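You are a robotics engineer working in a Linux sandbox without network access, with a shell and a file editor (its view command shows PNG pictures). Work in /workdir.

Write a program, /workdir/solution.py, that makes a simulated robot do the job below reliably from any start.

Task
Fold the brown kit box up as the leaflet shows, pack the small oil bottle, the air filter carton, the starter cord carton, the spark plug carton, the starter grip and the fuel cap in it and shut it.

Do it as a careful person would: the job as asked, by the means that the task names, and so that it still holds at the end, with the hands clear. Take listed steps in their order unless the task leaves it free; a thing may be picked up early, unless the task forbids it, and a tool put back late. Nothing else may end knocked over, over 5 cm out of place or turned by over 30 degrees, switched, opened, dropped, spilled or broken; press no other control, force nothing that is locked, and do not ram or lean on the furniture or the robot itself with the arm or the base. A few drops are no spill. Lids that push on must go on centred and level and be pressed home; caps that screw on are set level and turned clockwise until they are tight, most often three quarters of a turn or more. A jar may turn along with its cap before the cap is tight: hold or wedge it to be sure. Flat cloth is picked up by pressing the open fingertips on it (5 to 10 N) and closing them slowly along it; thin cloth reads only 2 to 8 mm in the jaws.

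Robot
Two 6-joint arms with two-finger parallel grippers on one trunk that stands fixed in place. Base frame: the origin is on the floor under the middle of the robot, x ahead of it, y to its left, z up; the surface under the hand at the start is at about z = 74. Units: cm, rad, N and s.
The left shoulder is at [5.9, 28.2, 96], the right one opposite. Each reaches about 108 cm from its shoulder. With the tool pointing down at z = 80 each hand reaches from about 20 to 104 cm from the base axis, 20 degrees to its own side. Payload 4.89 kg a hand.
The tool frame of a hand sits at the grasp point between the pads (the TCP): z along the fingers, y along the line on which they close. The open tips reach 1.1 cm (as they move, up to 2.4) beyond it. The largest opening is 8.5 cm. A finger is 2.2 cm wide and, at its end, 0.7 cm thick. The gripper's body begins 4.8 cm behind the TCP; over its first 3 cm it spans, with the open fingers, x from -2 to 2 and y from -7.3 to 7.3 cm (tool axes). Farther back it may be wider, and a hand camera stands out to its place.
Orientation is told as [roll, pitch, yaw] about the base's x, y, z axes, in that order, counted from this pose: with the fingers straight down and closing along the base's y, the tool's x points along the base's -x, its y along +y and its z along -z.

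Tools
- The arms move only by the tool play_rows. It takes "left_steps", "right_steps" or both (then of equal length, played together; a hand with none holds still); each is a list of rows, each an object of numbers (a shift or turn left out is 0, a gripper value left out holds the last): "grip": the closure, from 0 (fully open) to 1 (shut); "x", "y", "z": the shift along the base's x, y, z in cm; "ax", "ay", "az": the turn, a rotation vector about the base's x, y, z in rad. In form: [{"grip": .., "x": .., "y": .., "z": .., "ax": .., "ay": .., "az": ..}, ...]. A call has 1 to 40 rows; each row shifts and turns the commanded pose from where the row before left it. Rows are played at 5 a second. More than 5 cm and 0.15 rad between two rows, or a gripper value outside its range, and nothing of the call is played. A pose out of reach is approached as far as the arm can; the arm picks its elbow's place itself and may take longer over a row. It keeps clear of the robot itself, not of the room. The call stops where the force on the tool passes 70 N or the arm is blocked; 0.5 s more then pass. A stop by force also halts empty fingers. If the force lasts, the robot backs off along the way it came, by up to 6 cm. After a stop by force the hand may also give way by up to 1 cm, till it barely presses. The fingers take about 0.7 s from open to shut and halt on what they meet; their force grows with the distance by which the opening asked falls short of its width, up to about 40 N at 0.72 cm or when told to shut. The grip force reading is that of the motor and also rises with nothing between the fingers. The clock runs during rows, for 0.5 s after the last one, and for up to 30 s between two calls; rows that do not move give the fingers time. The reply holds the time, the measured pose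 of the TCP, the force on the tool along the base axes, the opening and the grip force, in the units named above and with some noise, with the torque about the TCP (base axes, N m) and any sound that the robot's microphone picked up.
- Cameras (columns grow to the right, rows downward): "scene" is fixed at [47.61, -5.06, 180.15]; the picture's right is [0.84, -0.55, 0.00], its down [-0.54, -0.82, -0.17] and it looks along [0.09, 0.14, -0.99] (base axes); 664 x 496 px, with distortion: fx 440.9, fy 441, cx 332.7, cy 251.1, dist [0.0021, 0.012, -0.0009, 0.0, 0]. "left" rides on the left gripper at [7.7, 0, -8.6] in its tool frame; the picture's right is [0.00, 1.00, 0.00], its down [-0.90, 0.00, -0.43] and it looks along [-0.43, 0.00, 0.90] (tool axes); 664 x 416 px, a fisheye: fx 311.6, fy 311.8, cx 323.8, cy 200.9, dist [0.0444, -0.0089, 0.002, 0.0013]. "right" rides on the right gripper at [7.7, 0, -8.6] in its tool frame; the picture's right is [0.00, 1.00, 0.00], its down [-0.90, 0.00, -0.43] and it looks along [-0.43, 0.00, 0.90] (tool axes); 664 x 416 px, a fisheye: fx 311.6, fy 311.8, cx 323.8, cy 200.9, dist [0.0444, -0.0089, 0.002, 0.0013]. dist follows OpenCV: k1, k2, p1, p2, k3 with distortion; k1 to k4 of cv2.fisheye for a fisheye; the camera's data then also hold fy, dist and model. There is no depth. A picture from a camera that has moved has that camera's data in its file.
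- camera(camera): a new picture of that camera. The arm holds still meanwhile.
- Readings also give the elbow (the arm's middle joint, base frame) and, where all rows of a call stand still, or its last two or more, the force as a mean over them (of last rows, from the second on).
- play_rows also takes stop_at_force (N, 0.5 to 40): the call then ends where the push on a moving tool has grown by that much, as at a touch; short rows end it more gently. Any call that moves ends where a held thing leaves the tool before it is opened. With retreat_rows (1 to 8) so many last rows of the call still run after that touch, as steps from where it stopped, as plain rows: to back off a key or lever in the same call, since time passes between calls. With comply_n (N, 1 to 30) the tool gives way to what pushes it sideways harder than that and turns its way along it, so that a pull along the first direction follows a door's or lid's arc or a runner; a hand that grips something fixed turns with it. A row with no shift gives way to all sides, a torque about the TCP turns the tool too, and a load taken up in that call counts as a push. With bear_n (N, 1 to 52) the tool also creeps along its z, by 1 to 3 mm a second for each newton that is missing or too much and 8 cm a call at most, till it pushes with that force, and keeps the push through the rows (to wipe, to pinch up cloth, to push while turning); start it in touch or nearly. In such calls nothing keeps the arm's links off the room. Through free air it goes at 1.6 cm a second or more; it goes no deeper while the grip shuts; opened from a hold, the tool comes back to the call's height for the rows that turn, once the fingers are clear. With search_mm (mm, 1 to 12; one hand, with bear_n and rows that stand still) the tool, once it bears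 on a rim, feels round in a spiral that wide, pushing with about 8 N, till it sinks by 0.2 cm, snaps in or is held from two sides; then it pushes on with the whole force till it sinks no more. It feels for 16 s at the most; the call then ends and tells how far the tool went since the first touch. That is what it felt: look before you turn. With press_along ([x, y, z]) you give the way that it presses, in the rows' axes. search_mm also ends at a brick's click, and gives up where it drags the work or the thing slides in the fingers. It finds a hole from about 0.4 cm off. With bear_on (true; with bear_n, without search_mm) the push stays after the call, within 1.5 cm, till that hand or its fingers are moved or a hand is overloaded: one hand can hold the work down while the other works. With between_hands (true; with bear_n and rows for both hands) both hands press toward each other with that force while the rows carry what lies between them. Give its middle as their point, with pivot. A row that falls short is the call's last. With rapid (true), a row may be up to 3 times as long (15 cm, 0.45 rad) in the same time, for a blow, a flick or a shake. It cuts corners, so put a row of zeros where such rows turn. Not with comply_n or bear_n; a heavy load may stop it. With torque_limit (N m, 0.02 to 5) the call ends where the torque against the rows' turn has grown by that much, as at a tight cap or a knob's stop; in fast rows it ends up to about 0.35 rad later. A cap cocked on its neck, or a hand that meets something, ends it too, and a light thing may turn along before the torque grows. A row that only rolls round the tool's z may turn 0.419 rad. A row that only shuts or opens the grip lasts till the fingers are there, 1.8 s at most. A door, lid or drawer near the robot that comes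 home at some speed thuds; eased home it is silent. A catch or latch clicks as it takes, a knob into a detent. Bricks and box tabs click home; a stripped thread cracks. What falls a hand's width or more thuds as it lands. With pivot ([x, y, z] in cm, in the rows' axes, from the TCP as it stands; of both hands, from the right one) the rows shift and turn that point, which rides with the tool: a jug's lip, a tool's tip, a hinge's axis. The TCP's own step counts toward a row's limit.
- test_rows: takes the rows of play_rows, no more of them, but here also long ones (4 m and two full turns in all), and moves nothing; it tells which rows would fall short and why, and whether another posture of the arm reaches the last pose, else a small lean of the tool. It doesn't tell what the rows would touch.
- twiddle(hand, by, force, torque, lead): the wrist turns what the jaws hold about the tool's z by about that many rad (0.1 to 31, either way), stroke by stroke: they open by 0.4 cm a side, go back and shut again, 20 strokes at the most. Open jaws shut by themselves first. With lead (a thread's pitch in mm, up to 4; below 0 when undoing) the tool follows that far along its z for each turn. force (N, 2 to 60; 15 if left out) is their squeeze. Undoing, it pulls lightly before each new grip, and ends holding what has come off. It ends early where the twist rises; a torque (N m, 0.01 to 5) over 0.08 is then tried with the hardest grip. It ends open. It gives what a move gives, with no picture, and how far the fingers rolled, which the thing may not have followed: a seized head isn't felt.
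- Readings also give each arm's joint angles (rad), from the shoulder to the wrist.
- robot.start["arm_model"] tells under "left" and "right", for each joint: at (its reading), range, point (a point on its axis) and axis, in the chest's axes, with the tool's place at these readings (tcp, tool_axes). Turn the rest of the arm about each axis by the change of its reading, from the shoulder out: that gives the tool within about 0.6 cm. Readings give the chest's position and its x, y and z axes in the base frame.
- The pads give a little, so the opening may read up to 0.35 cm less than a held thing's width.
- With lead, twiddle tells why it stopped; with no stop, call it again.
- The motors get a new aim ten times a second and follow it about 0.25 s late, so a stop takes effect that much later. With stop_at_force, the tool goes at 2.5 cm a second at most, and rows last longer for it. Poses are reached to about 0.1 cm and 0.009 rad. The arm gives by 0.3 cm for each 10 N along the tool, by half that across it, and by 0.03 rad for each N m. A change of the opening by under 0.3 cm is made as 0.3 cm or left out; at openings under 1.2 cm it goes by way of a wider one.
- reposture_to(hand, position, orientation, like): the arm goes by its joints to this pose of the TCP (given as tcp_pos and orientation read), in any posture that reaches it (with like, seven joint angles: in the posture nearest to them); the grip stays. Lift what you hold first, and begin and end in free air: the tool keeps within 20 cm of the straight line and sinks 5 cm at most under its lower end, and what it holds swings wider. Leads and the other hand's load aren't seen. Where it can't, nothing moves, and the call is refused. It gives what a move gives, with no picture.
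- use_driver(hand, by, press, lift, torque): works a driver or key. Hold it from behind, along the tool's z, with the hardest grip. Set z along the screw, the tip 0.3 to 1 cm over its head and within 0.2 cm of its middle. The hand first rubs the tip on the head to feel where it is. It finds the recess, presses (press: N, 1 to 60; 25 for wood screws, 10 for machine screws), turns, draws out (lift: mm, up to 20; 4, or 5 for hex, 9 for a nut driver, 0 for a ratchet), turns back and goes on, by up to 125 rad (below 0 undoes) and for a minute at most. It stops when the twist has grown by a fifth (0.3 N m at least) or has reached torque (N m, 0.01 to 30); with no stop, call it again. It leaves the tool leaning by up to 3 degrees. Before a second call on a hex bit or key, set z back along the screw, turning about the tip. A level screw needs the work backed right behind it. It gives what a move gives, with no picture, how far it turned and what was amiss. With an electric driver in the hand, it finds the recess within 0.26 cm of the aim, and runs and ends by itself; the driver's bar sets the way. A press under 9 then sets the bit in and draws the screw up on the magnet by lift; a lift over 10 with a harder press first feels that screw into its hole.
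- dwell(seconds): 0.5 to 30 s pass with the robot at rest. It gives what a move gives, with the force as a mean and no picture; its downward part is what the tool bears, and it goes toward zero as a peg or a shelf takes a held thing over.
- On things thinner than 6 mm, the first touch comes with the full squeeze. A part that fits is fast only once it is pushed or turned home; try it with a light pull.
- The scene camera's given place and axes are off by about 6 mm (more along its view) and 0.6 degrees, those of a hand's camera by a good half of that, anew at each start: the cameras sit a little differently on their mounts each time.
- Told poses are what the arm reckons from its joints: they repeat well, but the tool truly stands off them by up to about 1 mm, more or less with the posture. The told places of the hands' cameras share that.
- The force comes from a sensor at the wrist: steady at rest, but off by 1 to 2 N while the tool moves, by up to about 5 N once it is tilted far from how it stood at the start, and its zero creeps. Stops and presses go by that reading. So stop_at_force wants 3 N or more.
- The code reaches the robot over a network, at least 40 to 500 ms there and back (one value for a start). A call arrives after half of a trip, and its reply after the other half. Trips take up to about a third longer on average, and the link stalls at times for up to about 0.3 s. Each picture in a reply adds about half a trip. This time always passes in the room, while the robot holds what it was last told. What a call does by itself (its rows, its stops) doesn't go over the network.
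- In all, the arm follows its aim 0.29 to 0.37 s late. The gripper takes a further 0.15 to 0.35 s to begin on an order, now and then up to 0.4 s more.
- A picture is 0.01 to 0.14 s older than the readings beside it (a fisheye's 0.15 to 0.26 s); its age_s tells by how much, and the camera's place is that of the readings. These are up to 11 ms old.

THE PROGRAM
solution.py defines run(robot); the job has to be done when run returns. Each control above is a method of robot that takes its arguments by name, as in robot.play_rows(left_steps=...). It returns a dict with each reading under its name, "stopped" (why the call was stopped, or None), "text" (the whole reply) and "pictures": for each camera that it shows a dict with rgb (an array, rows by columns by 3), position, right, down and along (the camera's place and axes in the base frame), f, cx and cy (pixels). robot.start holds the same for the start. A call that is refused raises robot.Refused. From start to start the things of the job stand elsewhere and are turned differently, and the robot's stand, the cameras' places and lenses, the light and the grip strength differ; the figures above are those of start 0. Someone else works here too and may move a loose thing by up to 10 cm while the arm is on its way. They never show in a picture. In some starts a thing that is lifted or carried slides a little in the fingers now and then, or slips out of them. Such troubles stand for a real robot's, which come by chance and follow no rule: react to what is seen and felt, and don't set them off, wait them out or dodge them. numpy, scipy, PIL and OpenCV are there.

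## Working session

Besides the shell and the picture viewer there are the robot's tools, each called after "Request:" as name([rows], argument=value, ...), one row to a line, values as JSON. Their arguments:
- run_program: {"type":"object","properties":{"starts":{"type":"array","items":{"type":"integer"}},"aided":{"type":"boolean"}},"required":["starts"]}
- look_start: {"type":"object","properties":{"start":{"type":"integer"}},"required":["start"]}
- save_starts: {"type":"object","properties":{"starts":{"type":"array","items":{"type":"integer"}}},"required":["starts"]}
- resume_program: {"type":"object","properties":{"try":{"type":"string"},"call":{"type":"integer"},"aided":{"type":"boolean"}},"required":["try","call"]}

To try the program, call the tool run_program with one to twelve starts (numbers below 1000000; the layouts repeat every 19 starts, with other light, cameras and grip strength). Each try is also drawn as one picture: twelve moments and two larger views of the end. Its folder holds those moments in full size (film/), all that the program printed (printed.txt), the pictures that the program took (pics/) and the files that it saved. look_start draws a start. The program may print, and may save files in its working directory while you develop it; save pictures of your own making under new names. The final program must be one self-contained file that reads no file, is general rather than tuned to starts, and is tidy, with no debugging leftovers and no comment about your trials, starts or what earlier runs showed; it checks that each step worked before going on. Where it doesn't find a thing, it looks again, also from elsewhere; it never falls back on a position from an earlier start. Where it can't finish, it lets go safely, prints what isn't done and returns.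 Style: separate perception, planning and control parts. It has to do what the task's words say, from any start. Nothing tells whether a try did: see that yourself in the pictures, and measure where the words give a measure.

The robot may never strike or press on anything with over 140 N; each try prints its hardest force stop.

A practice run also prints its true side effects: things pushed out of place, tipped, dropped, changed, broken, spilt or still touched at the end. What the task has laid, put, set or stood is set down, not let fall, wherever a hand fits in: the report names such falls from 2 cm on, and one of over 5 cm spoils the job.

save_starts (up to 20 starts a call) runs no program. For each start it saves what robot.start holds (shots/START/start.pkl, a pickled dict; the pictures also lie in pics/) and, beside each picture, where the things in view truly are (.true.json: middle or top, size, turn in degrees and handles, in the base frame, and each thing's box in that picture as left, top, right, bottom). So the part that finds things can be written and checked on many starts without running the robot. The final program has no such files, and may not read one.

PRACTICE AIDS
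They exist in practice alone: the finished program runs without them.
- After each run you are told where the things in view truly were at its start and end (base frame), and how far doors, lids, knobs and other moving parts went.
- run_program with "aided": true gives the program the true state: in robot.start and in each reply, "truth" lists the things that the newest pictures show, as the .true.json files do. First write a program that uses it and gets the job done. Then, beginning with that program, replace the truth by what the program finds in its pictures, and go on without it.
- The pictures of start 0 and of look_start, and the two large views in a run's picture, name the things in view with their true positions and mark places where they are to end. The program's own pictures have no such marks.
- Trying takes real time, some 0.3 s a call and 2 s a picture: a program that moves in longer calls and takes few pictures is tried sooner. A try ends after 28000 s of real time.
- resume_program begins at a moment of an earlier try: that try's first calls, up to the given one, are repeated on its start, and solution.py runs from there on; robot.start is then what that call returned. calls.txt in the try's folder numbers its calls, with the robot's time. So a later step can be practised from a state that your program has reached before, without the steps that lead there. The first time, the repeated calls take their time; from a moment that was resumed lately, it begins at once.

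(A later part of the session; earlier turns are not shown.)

```bash
cd /workdir; cat src/c_plan.py
```

```text
# ----------------------------------------------------------------------------
# Planning: poses of the hand
# ----------------------------------------------------------------------------

def hand_down(camera, lean=0.0, toward=0.0):
    """Fingers down and the camera at the heading `camera`, then leant toward another heading."""
    x = heading(camera)
    upright = np.column_stack([x, np.cross(-W, x), -W])
    return turn(np.cross(W, heading(toward)), lean) @ upright


def half_span(rotation, direction, gap=0.0):
    """How far the fingertips spread from their middle in a direction."""
    x, y, _ = np.abs(direction @ rotation)
    return x * FINGER_WIDTH / 2 + y * (gap / 2 + FINGER_THICK)


def tips_at(point, rotation, gap=0.0):
    """The pose that has the fingertips' middle over a point and their lowest corner at its height."""
    middle = np.asarray(point, float) + W * half_span(rotation, W, gap)
    return pose(middle - rotation[:, 2] * tip_reach(gap), rotation)


def above(matrix, height):
    """The same pose with the TCP at this height."""
    return shifted(matrix, W * (height - matrix[2, 3]))


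def wrist_turn(start, end):
    """The poses on the way to `end`; the wrist's stop bars any turn in which the camera passes the robot's forward direction."""
    first, last = (bearing(matrix[:, 0]) % 360 for matrix in (start, end))
    if abs(last - first) < 170:
        return [end]
    return [pose((start[:3, 3] + end[:3, 3]) / 2, hand_down((first + last) / 2)), end]


def outward(hand):
    """The sign of y on a hand's own side."""
    return 1 if hand == 'left' else -1


SURVEYS = (  # rounds of the left hand's stations: x, y, z and the camera's heading
    ((70, 22, 110, 270), (60, 24, 112, 180), (70, 32, 110, 90)),
    ((52, 40, 108, 180), (82, 38, 108, 180), (66, 42, 108, 100)),
    ((72, 18, 116, 200), (50, 30, 110, 250), (84, 26, 108, 130)))
FRONT_LOOK = pose((0.0, -9.0, 28.0), hand_down(-90))
LID_LOOK = pose((0.0, 19.5, 28.0), hand_down(90))


def survey_pose(hand, station):
    x, y, z, camera = station
    return pose((x, y * outward(hand), z), hand_down(camera * outward(hand)))


def parking_pose(hand, frame):
    return pose((frame.x + 2, 42 * outward(hand), TABLE_Z + 24), hand_down(135 * outward(hand)))


# ----------------------------------------------------------------------------
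# Planning: room to work (base frame)
# ----------------------------------------------------------------------------

BLANK_MIDDLE = 7.0 * V
SLIDE_SPOTS = [(0.0, -9.0, 0.0), (0.0, 23.0, 0.0)]
FINGER_SPOTS = [(su * u, v, 0.0) for su in (1, -1) for u, v in ((17.6, 0.0), (17.6, 4.0), (16.3, 25.5), (2.0, -24.0), (2.0, 35.0))]


def working_frame(frame, table_edge):
    """The nearest place at which the blank lies square to the robot, in reach and clear of the leaflet.

    Its near wing juts over the table's edge there, which would else be in the way of the finger that lifts it.
    """
    middle = np.clip(frame.points(BLANK_MIDDLE)[1] * frame.side, -7.0, 1.0)
    return BoxFrame(table_edge + 13.0, (middle + BLANK_MIDDLE[1]) * frame.side, -90.0 * frame.side)


def well_placed(frame, goal):
    (front, _, _), (lid, across, _) = travel(frame, goal).reshape(2, 3)
    return abs(front) < 1.4 and -0.9 < lid < 1.2 and abs(across) < 2.0


def frames_between(start, goal, count, share=1.0):
    """The blank's places on a share of its way, as it slides and turns about its middle."""
    frames = []
    for part in np.linspace(0, share, count + 1)[1:]:
        angle = start.heading + part * wrap(goal.heading - start.heading)
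        middle = (1 - part) * start.points(BLANK_MIDDLE) + part * goal.points(BLANK_MIDDLE)
        frames.append(BoxFrame(*(middle - BLANK_MIDDLE[1] * heading(angle))[:2], angle))
    return frames


def travel(start, end):
    """How far the two spots by which the blank is slid move from one of its places to another."""
    return (end.points(SLIDE_SPOTS) - start.points(SLIDE_SPOTS)).ravel()


def working_area(start, goal):
    """The polygon that the blank sweeps and the fingers need round it."""
    points = [frame.points(BLANK.points) for frame in [start] + frames_between(start, goal, 4)] + [goal.points(FINGER_SPOTS)]
    return cv2.convexHull(np.vstack(points)[:, :2].astype(np.float32))


def footprint(found):
    """Points along the outline of what a part covers."""
    along, across = found.shape.length / 2, found.shape.width / 2
    corners = block(-along, along, -across, across)
    outline = disc(along) if found.shape.round else np.vstack(np.linspace(corners, np.roll(corners, 1, 0), 4, endpoint=False))
    return outline @ turn(W, found.heading)[:2, :2].T + found.xy


def distance_to(found, points):
    """How far the nearest of some points lies outside what a part covers."""
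    offsets = abs((points - found.xy) @ turn(W, found.heading)[:2, :2])
    if found.shape.round:
        return np.hypot(*offsets.T).min(initial=np.inf) - found.shape.width / 2
    return (offsets - [found.shape.length / 2, found.shape.width / 2]).max(1).min(initial=np.inf)


def space_between(first, second):
    """The free space between two parts; below zero where one lies on the other."""
    return min(distance_to(one, np.vstack([footprint(other), other.xy])) for one, other in ((first, second), (second, first)))


def clearance(area, found):
    """How far a part lies outside a polygon."""
    return min(-cv2.pointPolygonTest(area, tuple(map(float, point)), True) for point in footprint(found))


def free_spot(area, table_edge, hand, found, others):
    """The nearest place for a part, on a hand's side, that is clear of the working area and the other parts."""
    spots = [replace(found, x=table_edge + x, y=y * outward(hand)) for x in range(7, 31) for y in range(20, 53)]
    spots.sort(key=lambda spot: np.linalg.norm(spot.xy - found.xy))
    for room, spacing in ((4.5, 9.5), (3.0, 8.0)):
        for spot in spots:
            if all(np.linalg.norm(spot.xy - other.xy) > spacing for other in others) and clearance(area, spot) > room:
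                return spot
    raise Trouble('no free spot was found for a part')


# ----------------------------------------------------------------------------
# Planning: taking the parts (base frame)
# ----------------------------------------------------------------------------

GRASP_LEVEL, GRASP_PLAY, LEAST_PLAY = 0.5, 1.6, 0.8
UPRIGHT_REACH = 89.0


@dataclass(frozen=True)
class Grasp:
    """How a hand takes a part: the tool's pose, and how far the part's middle lies from it toward the camera."""
    hand: str
    shape: Shape
    hold: Hold
    pose: np.ndarray
    offset: float
    floor: float
    opening: float

    @property
    def usual(self):
        return self.shape.round or self.hold is self.shape.holds[0]

    @property
    def upright(self):
        return self.pose[2, 2] < -0.9999

    @property
    def hover(self):
        return shifted(self.pose, -10.0 * self.pose[:3, 2])


def leaning(hand, xy):
    """How far, and toward which heading, a hand has to lean to reach a place on the table."""
    back = np.array([6.0, 42.0 * outward(hand)]) - xy
    return np.interp(np.linalg.norm(back) - UPRIGHT_REACH, [0, 8, 11, 14.5, 16.5], [0, 20, 30, 45, 58]), bearing(back)


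def floor_under(found, frame):
    """The height of what a part lies on: card within the box's bottom, else the table."""
    u, v, _ = frame.local(np.r_[found.xy, TABLE_Z])
    return CARD if abs(u) < HALF_WIDTH and abs(v) < HALF_DEPTH else 0.0


def plan_grasp(found, frame, hold=None, play=GRASP_PLAY):
    """With the nearer hand, by the usual hold unless another is given, the camera turned away from the leaflet."""
    shape, hand, floor = found.shape, 'left' if found.y > frame.y else 'right', floor_under(found, frame)
    hold, liked = hold or shape.holds[0], 150 * outward(hand)
    camera = liked + wrap(hold.twist + (0.0 if shape.round else found.heading - liked), 180)
    off_middle = turn(W, found.heading) @ [hold.along, hold.across, 0.0]
    point = np.r_[found.xy, TABLE_Z + floor + GRASP_LEVEL] + off_middle
    matrix = tips_at(point, hand_down(camera, *leaning(hand, point[:2])), hold.width)
    return Grasp(hand, shape, hold, matrix, -off_middle @ heading(camera), floor, hold.width + play)


def every_grasp(found, frame):
    """The usual grasp first, then those that a part may need which lies close to something."""
    return [plan_grasp(found, frame, hold, play) for hold in found.shape.holds for play in (GRASP_PLAY, LEAST_PLAY)]


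def is_near(first, second, shift, angle):
    """Whether two poses differ by less than a shift and an angle."""
    step = difference(first, second)
    return np.linalg.norm(step[:3]) < shift and np.linalg.norm(step[3:]) < np.radians(angle)


def hand_hull(matrix, gap):
    """Points on the fingers, from their tips up, on the gripper's body and on its camera."""
    fingers = [(1.1, gap / 2 + back, tip_reach(gap) - rise) for back, rise in ((0.0, 0.0), (0.7, 0.0), (1.25, 1.5), (2.2, 4.0))]
    points = [(x * side, y * end, z) for x, y, z in fingers + [(2.0, 7.3, -4.8), (4.0, 2.5, -6.5)] for side in (1, 0, -1) for end in (1, -1)]
    return np.array(points + [(10.0, 2.5, -6.5), (10.0, -2.5, -6.5)]) @ matrix[:3, :3].T + matrix[:3, 3]


def meets_box(matrix, gap, frame):
    """Whether a hand that comes down to a pose in or beside the open box would touch its walls or its raised lid."""
    u, v, w = frame.local(hand_hull(matrix, gap)).T
    box = (abs(u) < 11.3) & (v > -9.0) & (v < 26.5) & (w < np.maximum(5.8, 0.7 * v - 0.6))
    hollow = (abs(u) < 10.7) & (v > -7.7) & (v < 7.9)
    return bool(np.any(~hollow & (box | (w < 5.8)) if hollow[0] else box))


def meets_parts(matrix, gap, parts):
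    """Whether the fingers of a hand that comes down to a pose would land on one of these parts."""
    hull = hand_hull(matrix, gap)
    return any(distance_to(part, hull[hull[:, 2] < TABLE_Z + 2.6, :2]) < 0.1 for part in parts)


def rear_reach(found, way):
    """How far a part reaches back from its middle, against a direction."""
    return ((found.xy - footprint(found)) @ way[:2]).max()


def plan_drag(found, frame, others):
    """A hand with its shut fingers behind a part that is hemmed in, or else on it, and the pull that frees the part."""
    def is_free(pull):
        grasp = plan_grasp(found.moved(pull), frame)
        return not meets_box(grasp.pose, grasp.opening, frame) and not meets_parts(grasp.pose, grasp.opening, others)

    length, hand = next((length, hand) for length in range(60) for hand in HANDS if is_free(length * outward(hand) * V))
    way, top = outward(hand) * V, np.r_[found.xy, TABLE_Z + found.shape.height]
    rotations = [hand_down(angle * outward(hand), 40, angle * outward(hand)) for angle in (90, 75, 60, 45)]
    leant = [tips_at(top - back * way, rotation) for back in np.linspace(rear_reach(found, way) + 2.0, 0.8, 3) for rotation in rotations]
    clear = (matrix for matrix in leant if not any(meets_box(shifted(matrix, step * way), 0.0, frame) for step in range(length)))
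    return hand, next(clear, tips_at(top, rotations[0])), (length + 3.0) * way


def plan_inward_drag(found, frame):
    """In the box frame: where to hold the front wall down, shut fingers on a part in the tray, and their pull toward its middle."""
    u, v, direction = slot_of(found, frame)
    at_top = tips_at((u, v, CARD + found.shape.height), hand_down(90 if abs(direction) < 45 else 0))
    return (-np.copysign(8.5, u), -7.6), at_top, -3.2 * heading(bearing((u, v)))


def plan_hook(hand, found):
    """The shut fingers behind a part that is too far out, and the pull that brings it within an upright hand's reach."""
    _, back = leaning(hand, found.xy)
    point = np.r_[found.xy, TABLE_Z + GRASP_LEVEL] - (rear_reach(found, heading(back)) + 1.4) * heading(back)
    pull = next(length for length in range(30) if not leaning(hand, found.xy + length * heading(back)[:2])[0]) + 1.5
    return tips_at(point, hand_down(back - 90 * outward(hand), leaning(hand, point[:2])[0], back)), pull * heading(back)


# ----------------------------------------------------------------------------
# Planning: carrying and placing the parts (base frame)
# ----------------------------------------------------------------------------

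SLOTS = {  # u, v and the direction of the part's length
    'oil bottle': (-4.6, 3.0, 0), 'air filter carton': (6.05, 2.6, 0), 'starter cord carton': (-5.95, -2.85, 90),
    'spark plug carton': (1.65, -2.15, 90), 'starter grip': (6.05, -3.05, 90), 'fuel cap': (-1.95, -2.3, 0)}
SPARE_SLOTS = [(u, v, direction) for u in np.arange(-8.0, 8.1, 0.5) for v in np.arange(-5.5, 6.1, 0.5) for direction in (0, 90)]
NUDGES = (0 * U, -0.45 * U, 0.45 * U, -0.5 * V, 0.5 * V)


def slot_place(slot, shape, frame):
    u, v, direction = slot
    return Found(shape, *frame.points([u, v, 0.0])[:2], frame.heading + 90 + direction)


def slot_of(found, frame):
    return (*frame.local(np.r_[found.xy, TABLE_Z])[:2], wrap(found.heading - frame.heading - 90, 180))


def slot_pose(slot, grasp, frame):
    """The tool's pose with the part on the box's floor at a slot."""
    u, v, direction = slot
    camera = direction * (1 if grasp.hand == frame.lid_hand else -1)
    point = np.array([u, v, CARD + GRASP_LEVEL]) - grasp.offset * heading(camera)
    return frame.tool_pose(tips_at(point, hand_down(camera), grasp.shape.width))


def is_inside(found, frame, margin=0.0):
    """Whether a part lies in the tray and leaves room for the lid's wings and flap."""
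    u, v, _ = frame.local(np.insert(footprint(found), 2, TABLE_Z, axis=1)).T
    return abs(u).max() < 9.7 - margin and v.min() > -7.0 + margin and v.max() < HALF_DEPTH - margin


def is_at_slot(slot, found, frame):
    place = slot_place(slot, found.shape, frame)
    askew = 0.0 if found.shape.round else wrap(found.heading - place.heading, 180)
    return np.linalg.norm(found.xy - place.xy) < 1.2 and abs(askew) < 15


def slot_is_free(slot, shape, lying, frame):
    """Whether a part can be set down at a slot, with it and the fingers clear of the walls and of the parts that lie there."""
    place = slot_place(slot, shape, frame)
    if not is_inside(place, frame, 0.7) or any(space_between(place, other) < 0.35 for other in lying):
        return False
    matrix, gap = slot_pose(slot, plan_grasp(place, frame), frame), shape.width + LEAST_PLAY
    return not meets_box(matrix, gap, frame) and not meets_parts(matrix, gap, lying)


def slots_round(stray, slots, packed, waiting, frame):
    """The slots of the waiting parts, changed as far as a stray part in the tray is in their way; None if there is no room."""
    wider = replace(stray.shape, length=stray.shape.length + 0.6, width=stray.shape.width + 0.6)
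    slots, moved = dict(slots), [replace(stray, shape=wider)]
    for index, (part, shape) in enumerate(waiting.items()):
        if slot_is_free(slots[part], shape, moved, frame):
            continue
        places = [slot_place(slots[other], lies_as, frame) for other, lies_as in {**packed, **waiting}.items() if other != part]
        nearest = sorted(SPARE_SLOTS, key=lambda slot: np.hypot(slot[0] - slots[part][0], slot[1] - slots[part][1]))
        slots[part] = next((slot for kept in (places, places[:len(packed) + index]) for slot in nearest
                            if slot_is_free(slot, shape, kept + moved, frame)), None)
        if slots[part] is None:
            return None
        moved.append(slot_place(slots[part], shape, frame))
    return slots


def route(start, end, height, table_edge):
    """Poses from one place to over another at a height over the table, keeping in front of the leaflet."""
    start, end = above(start, max(start[2, 3], TABLE_Z + height)), above(end, TABLE_Z + height)
    if np.linalg.norm(start[:2, 3] - end[:2, 3]) < 8:
        return [start, end]
    leave, arrive = (shifted(matrix, U * min(0.0, table_edge + 28 - matrix[0, 3])) for matrix in (start, end))
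    return [start, leave, *wrist_turn(leave, arrive), end]


def route_to_tray(start, end, frame, table_edge):
    """Poses from a part's place to over the tray. They stay over the table and pass the raised lid on its far side."""
    u, v, _ = frame.local(start[:3, 3])
    if v < HALF_DEPTH:
        return route(start, end, 11.0, table_edge)
    lane, height = -17.5, 12.5
    leave = pose(frame.points([lane, v if u < lane else min(v, 35.0), height]), start[:3, :3])
    arrive = pose(frame.points([lane, HALF_DEPTH, height]), end[:3, :3])
    return [above(start, TABLE_Z + height), leave, *wrist_turn(leave, arrive), above(end, TABLE_Z + height)]


def over_lid(poses, frame):
    """A route in short stages, lifted where it passes the raised lid."""
    stages = poses[:1]
    for start, end in zip(poses, poses[1:]):
        count = int(np.linalg.norm(difference(start, end)[:3]) / 4.0) + 1
        stages += [between(start, end, (k + 1) / count) for k in range(count)]

    def lowest(matrix):
        u, v, _ = frame.local(matrix[:3, 3])
        return TABLE_Z + 21.5 - 1.5 * np.hypot(max(abs(u) - 15.5, 0), max(abs(v - 22.0) - 9.0, 0))

    return [above(matrix, max(matrix[2, 3], lowest(matrix))) for matrix in stages]


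# ----------------------------------------------------------------------------
# Planning: the folds (box frame)
# ----------------------------------------------------------------------------

RUB_GAP, RUB_PRESS = 7.0, 0.55


@dataclass(frozen=True)
class Panel:
    """A panel that hinges at `crease` (on the table) and lies along `out` while it is flat.

    One with a second crease across it would buckle there, so the push on its edge has to `ease` off as it rises.
    """
    crease: np.ndarray
    out: np.ndarray
    length: float
    camera: float
    ease: float = 0.0

    def finger(self, rotation, distance, height):
        """Shut fingers with their leading face this far out from the crease."""
        return tips_at(self.crease + self.out * (distance + half_span(rotation, self.out)) + W * height, rotation)

    def pad(self, distance, level):
        """Open jaws across the panel, the outer finger's pad this far out and this high, the other clear of the card."""
        rotation = hand_down(self.camera, 4.0, bearing(self.out))
        return tips_at(self.crease + self.out * (distance - RUB_GAP / 2) + W * level, rotation, RUB_GAP)

    def approach(self, height, level):
        """Comes down to the table beside the flat panel and closes in on its edge."""
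        beside, touching = self.pad(self.length + 0.9, level), self.pad(self.length - 0.2, level)
        return [Way(above(beside, height), gap=RUB_GAP, rest=0.2), Way(above(beside, 4)), Way(beside, 10), Way(touching, 4)]

    def rub_up(self, start, end):
        """The arc from `start` along which the pad, pressed toward the crease, takes the edge up by friction."""
        radius, ways = self.length - RUB_PRESS, []
        for angle in range(8, end + 1, 8):
            eased = radius + np.interp(angle, [8, 24, 44, 60], [0, self.ease, self.ease, self.ease / 2])
            shift = eased * (self.out * cosd(angle) + W * sind(angle)) - radius * self.out
            ways.append(Way(shifted(start, shift), 2.0 if angle < 45 else 3.5))
        return ways

    def let_back(self, arc):
        """Follows the edge back down the arc and leaves it."""
        return [Way(way.pose, 10) for way in arc[-2:5:-2]] + [Way(shifted(arc[4].pose, self.out * 0.3 + W * 0.3), 10),
                                                              Way(shifted(arc[2].pose, self.out * 1.8 + W * 0.6), 10)]

    def push_at(self, rotation, angle, press=0.0, overlap=1.1):
        """The pose that holds the panel at an angle, with the fingers reaching below its edge."""
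        reach = self.length if angle <= 90 else self.length - overlap
        distance = reach * cosd(angle) + CARD / 2 * sind(angle) - press
        height = CARD / 2 * (1 - cosd(angle)) + reach * sind(angle) - (overlap if angle <= 90 else 0)
        return self.finger(rotation, distance, max(height, 0.0))

    def push_over(self, now, rotation, end, hold, back):
        """Takes a panel that stands a little open on to the angle `end`, holds it there to set the crease and eases it back."""
        start = self.push_at(rotation, 16, -1.0)
        ways = [Way(above(now, 8)), Way(above(start, 8), gap=0.0), Way(start, 10)]
        ways += [Way(self.push_at(rotation, angle, np.interp(angle, [29, 75], [0.35, 0.0])), 7)
                 for angle in np.linspace(16, end, int((end - 16) / 11) + 2)]
        ways += [Way(ways[-1].pose, rest=hold)] + [Way(self.push_at(rotation, angle), 10) for angle in np.linspace(end, back, 5)[1:]]
        return ways + [Way(above(ways[-1].pose, 11))]


def side_panel(su, v):
    return Panel(np.array([su * HALF_WIDTH, v, 0.0]), su * U, WALL, 90)


def wing_panel(su, v):
    return Panel(np.array([su * LID_HALF, v, 0.0]), su * U, WING, 90)


INNER_PANEL = Panel(-LID_V * V, -V, WALL_TOP + INNER_WALL, 0, ease=0.3)
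FLAP_PANEL = Panel(FLAP_V * V, V, FLAP, 0)


def plan_press(point, rotation, press, gap=0.0, level=CARD):
    """Bears down on the card with the fingertips."""
    touch = tips_at(np.r_[point, level], rotation, gap)
    return [Way(above(touch, 11), gap=gap), Way(shifted(touch, W * 0.6)), Way(shifted(touch, -W * press), 5)]


def plan_ear(su, sv, pinch=1.7):
    """Sweeps an ear round with one finger and pinches it toward its side, so that it sets square.

    The sweep begins low and far out: a push higher up tips the side wall in, and the ear then catches on the card below it.
    """
    rotation, gap = hand_down(90 * sv), 5.0

    def jaws(across, along, width, height=2.8):
        return tips_at([su * (HALF_WIDTH + across), sv * (EAR_V + along), height], rotation, width)

    def sweeping(angle):
        radius, height = np.interp(angle, [45, 80], [3.8, 3.0]), np.interp(angle, [45, 80], [1.2, 2.8])
        return jaws(0.2 + gap / 2 + FINGER_THICK * cosd(angle) - radius * sind(angle), radius * cosd(angle) + FINGER_WIDTH / 2, gap, height)

    start = shifted(sweeping(0), su * U * 2.5)
    ways = [Way(above(start, 10), gap=0.0, rest=0.4), Way(shifted(start, W * 0.3)), Way(shifted(start, W * 0.3), gap=gap, rest=0.6)]
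    ways += [Way(sweeping(angle), 6) for angle in (0, 22, 45, 62, 78, 90)]
    ways += [Way(jaws(-0.3, -0.1, gap), 7), Way(jaws(-1.6, -0.4, gap), 7, rest=0.4)]
    ways += [Way(jaws(-1.0, -1.3, 3.2), 5, gap=3.2), Way(jaws(0.35 - pinch / 2, -2.3, pinch), 3, gap=pinch, rest=2.0)]
    return ways + [Way(above(ways[-1].pose, 10), 12)]


def slope(angle):
    """The direction of a front panel that stands at this angle to its flat place."""
    return -V * cosd(angle) + W * sind(angle)


def wall_top(angle):
    return np.array([0.0, -HALF_DEPTH, CARD / 2]) + WALL * slope(angle)


def forking(wall, bend, depth=2.2, gap=CARD):
    """The jaws round the inner wall, their tips `depth` from the front wall's top."""
    tips = wall_top(wall) + depth * slope(wall + bend)
    rotation = hand_down(0, 90 - wall - bend, -90)
    return pose(tips - rotation[:, 2] * tip_reach(gap), rotation)


def plan_fork():
    """Takes the curled-up inner wall between the fingers."""
    return [Way(above(forking(0, 48, 8, 3), 11), gap=3.0), Way(forking(0, 48, 8, 3), rest=0.4), Way(forking(0, 48, 2.35, 3), 10),
            Way(forking(0, 48, 2.2, 1.5), gap=1.5, rest=0.6), Way(forking(0, 48), gap=0.0, rest=0.8)]


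def plan_front_crease():
    """Stands the front wall up by the inner wall to set its crease, eases it back and lets go."""
    ways = [Way(forking(wall, bend), 6) for wall, bend in ((10, 45), (20, 40), (35, 35), (50, 27), (65, 20), (80, 12), (88, 8))]
    ways += [Way(ways[-1].pose, rest=3.0), Way(forking(70, 20), 8), Way(forking(52, 28), 8, rest=0.4)]
    return ways + [Way(forking(52, 28, 2.2, 4.5), gap=4.5, rest=0.6), Way(forking(52, 28, 7.5, 4.5), 12)]


def rolling(wall, bend, lean, gap, radius):
    """The inner finger's tip on the inner wall, which is bent from the front wall by `bend`."""
    rotation = hand_down(0, lean, -90)
    along, normal = slope(wall + bend), slope(wall + bend - 90)
    contact = wall_top(wall) + WALL_TOP * slope(wall + min(bend, 90)) + (radius - WALL_TOP) * along + CARD / 2 * normal
    inward = -rotation[:, 1]
    corner = gap / 2 + (FINGER_THICK if inward @ normal < 0 else 0)
    return pose(contact - inward * corner - rotation[:, 2] * tip_reach(gap), rotation)


def plan_roll():
    """Rolls the inner wall over the ears with one finger, the other backing the front wall, and squeezes the two walls."""
    start = shifted(rolling(45, 32, 15, 4.5, 4.1), -V * 2.2)
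    ways = [Way(above(start, 14.5), gap=4.5), Way(start, rest=0.4)]
    ways += [Way(rolling(wall, bend, lean, 4.5, radius), 6) for wall, bend, lean, radius in (
        (50, 35, 15, 4.1), (62, 42, 15, 4.1), (77, 48, 18, 4.1), (89, 54, 20, 4.1), (90, 67, 20, 4.1),
        (90, 80, 20, 4.1), (90, 93, 20, 4.1), (90, 108, 15, 4.2), (90, 124, 8, 4.4))]
    ways += [Way(ways[-1].pose, rest=0.4), Way(rolling(90, 143, 0, 3.8, 5.2), 4, gap=3.8)]
    return ways + [Way(rolling(90, 156, 0, 2.9, 5.2), 3, gap=2.9, rest=0.6), Way(squeezing(3.5), 2, gap=3.5, rest=0.4)]


def squeezing(gap):
    """The jaws across the front wall and the foot of the inner wall."""
    return tips_at((0.0, -HALF_DEPTH - CARD + gap / 2, CARD + 0.3), hand_down(0), gap)


def rising(angle):
    """The direction of a back panel that is turned by this angle from its flat place."""
    return V * cosd(angle) + W * sind(angle)


def lid_hinge(wall):
    return np.array([0.0, HALF_DEPTH, CARD / 2]) + WALL * rising(wall)


def pinching(wall, lid, flap, depth=2.0, gap=CARD):
    """The jaws round the flap, their tips `depth` from its crease."""
    tips = lid_hinge(wall) + LID * rising(wall + lid) + depth * rising(wall + lid + flap)
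    rotation = hand_down(0, 90 - wall - lid - flap, 90)
    return pose(tips - rotation[:, 2] * tip_reach(gap), rotation)


def plan_pinch():
    """Takes the creased flap between the fingers."""
    start = pinching(0, 0, 57, 8, 2.4)
    return [Way(above(start, 12), gap=2.4), Way(start, rest=0.4), Way(pinching(0, 0, 57, 2.0, 2.4), 8, rest=0.4),
            Way(pinching(0, 0, 57), gap=0.0, rest=0.8)]


def plan_back_crease():
    """Stands the back wall up by the flap to set its crease, eases it back and lets go."""
    ways = [Way(pinching(wall, np.interp(wall, [25, 60], [0, 7]), np.interp(wall, [0, 90], [57, 16])), 8)
            for wall in (8, 16, 24, 32, 40, 48, 56, 64, 72, 80, 87)]
    ways += [Way(ways[-1].pose, rest=2.4)] + [Way(pinching(wall, 8, flap), 12) for wall, flap in ((75, 30), (62, 40), (50, 48))]
    return ways + [Way(ways[-1].pose, rest=0.4), Way(pinching(50, 8, 48, 2.0, 4), gap=4.0, rest=0.6), Way(pinching(50, 8, 48, 7, 4), 12)]


def closing(wall, lid, radius, lean, gap=8.3):
    """The front one of the open fingertips on the lid's outer face, `radius` from its hinge."""
    normal, rotation = rising(wall + lid - 90), hand_down(0, lean, 90)
    contact = lid_hinge(wall) + radius * rising(wall + lid) + CARD / 2 * normal
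    corner = gap / 2 + (FINGER_THICK if rotation[:, 1] @ normal < 0 else 0)
    return pose(contact - rotation[:, 1] * corner - rotation[:, 2] * tip_reach(gap), rotation)


def straddling(lid, gap=8.3):
    """One fingertip on the lid and the other behind the back wall."""
    lean = np.interp(lid, [50, 64, 90], [45, 38, 18])
    return closing(90, lid, (gap * cosd(lean) - 0.15) / sind(lid), lean, gap)


def plan_lid_push():
    """Reaches under the raised lid from behind, pushes the back wall upright and the lid most of the way down."""
    start = closing(22, 0, 14, 50, 5.0)
    ways = [Way(pose((0, 33, 24), hand_down(45)), gap=5.0), Way(shifted(start, V * 7 + W * 5)), Way(shifted(start, V * 3)), Way(start, 10)]
    ways += [Way(closing(36, 0, 12.5, 50, 5.0), 10), Way(closing(50, 3, 12, 50), 10, gap=8.3)]
    ways += [Way(closing(*stage), 10) for stage in ((62, 4, 12, 48), (76, 5, 12, 45), (90, 5, 12, 45),
                                                    (90, 15, 11.5, 45), (90, 25, 10, 45), (90, 36, 8.5, 45))]
    return ways + [Way(straddling(lid), 5) for lid in (50, 56, 62)]


def tucking(lid, flap, overlap):
    """The side of the shut fingers on the flap's edge, their tips `overlap` beyond it."""
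    rotation = hand_down(0, 22, -90)
    edge = lid_hinge(90) + LID * rising(90 + lid) + FLAP * rising(90 + lid + flap) + CARD / 2 * rising(lid + flap)
    return pose(edge + rotation[:, 1] * FINGER_THICK + rotation[:, 2] * (overlap - tip_reach(0)), rotation)
```

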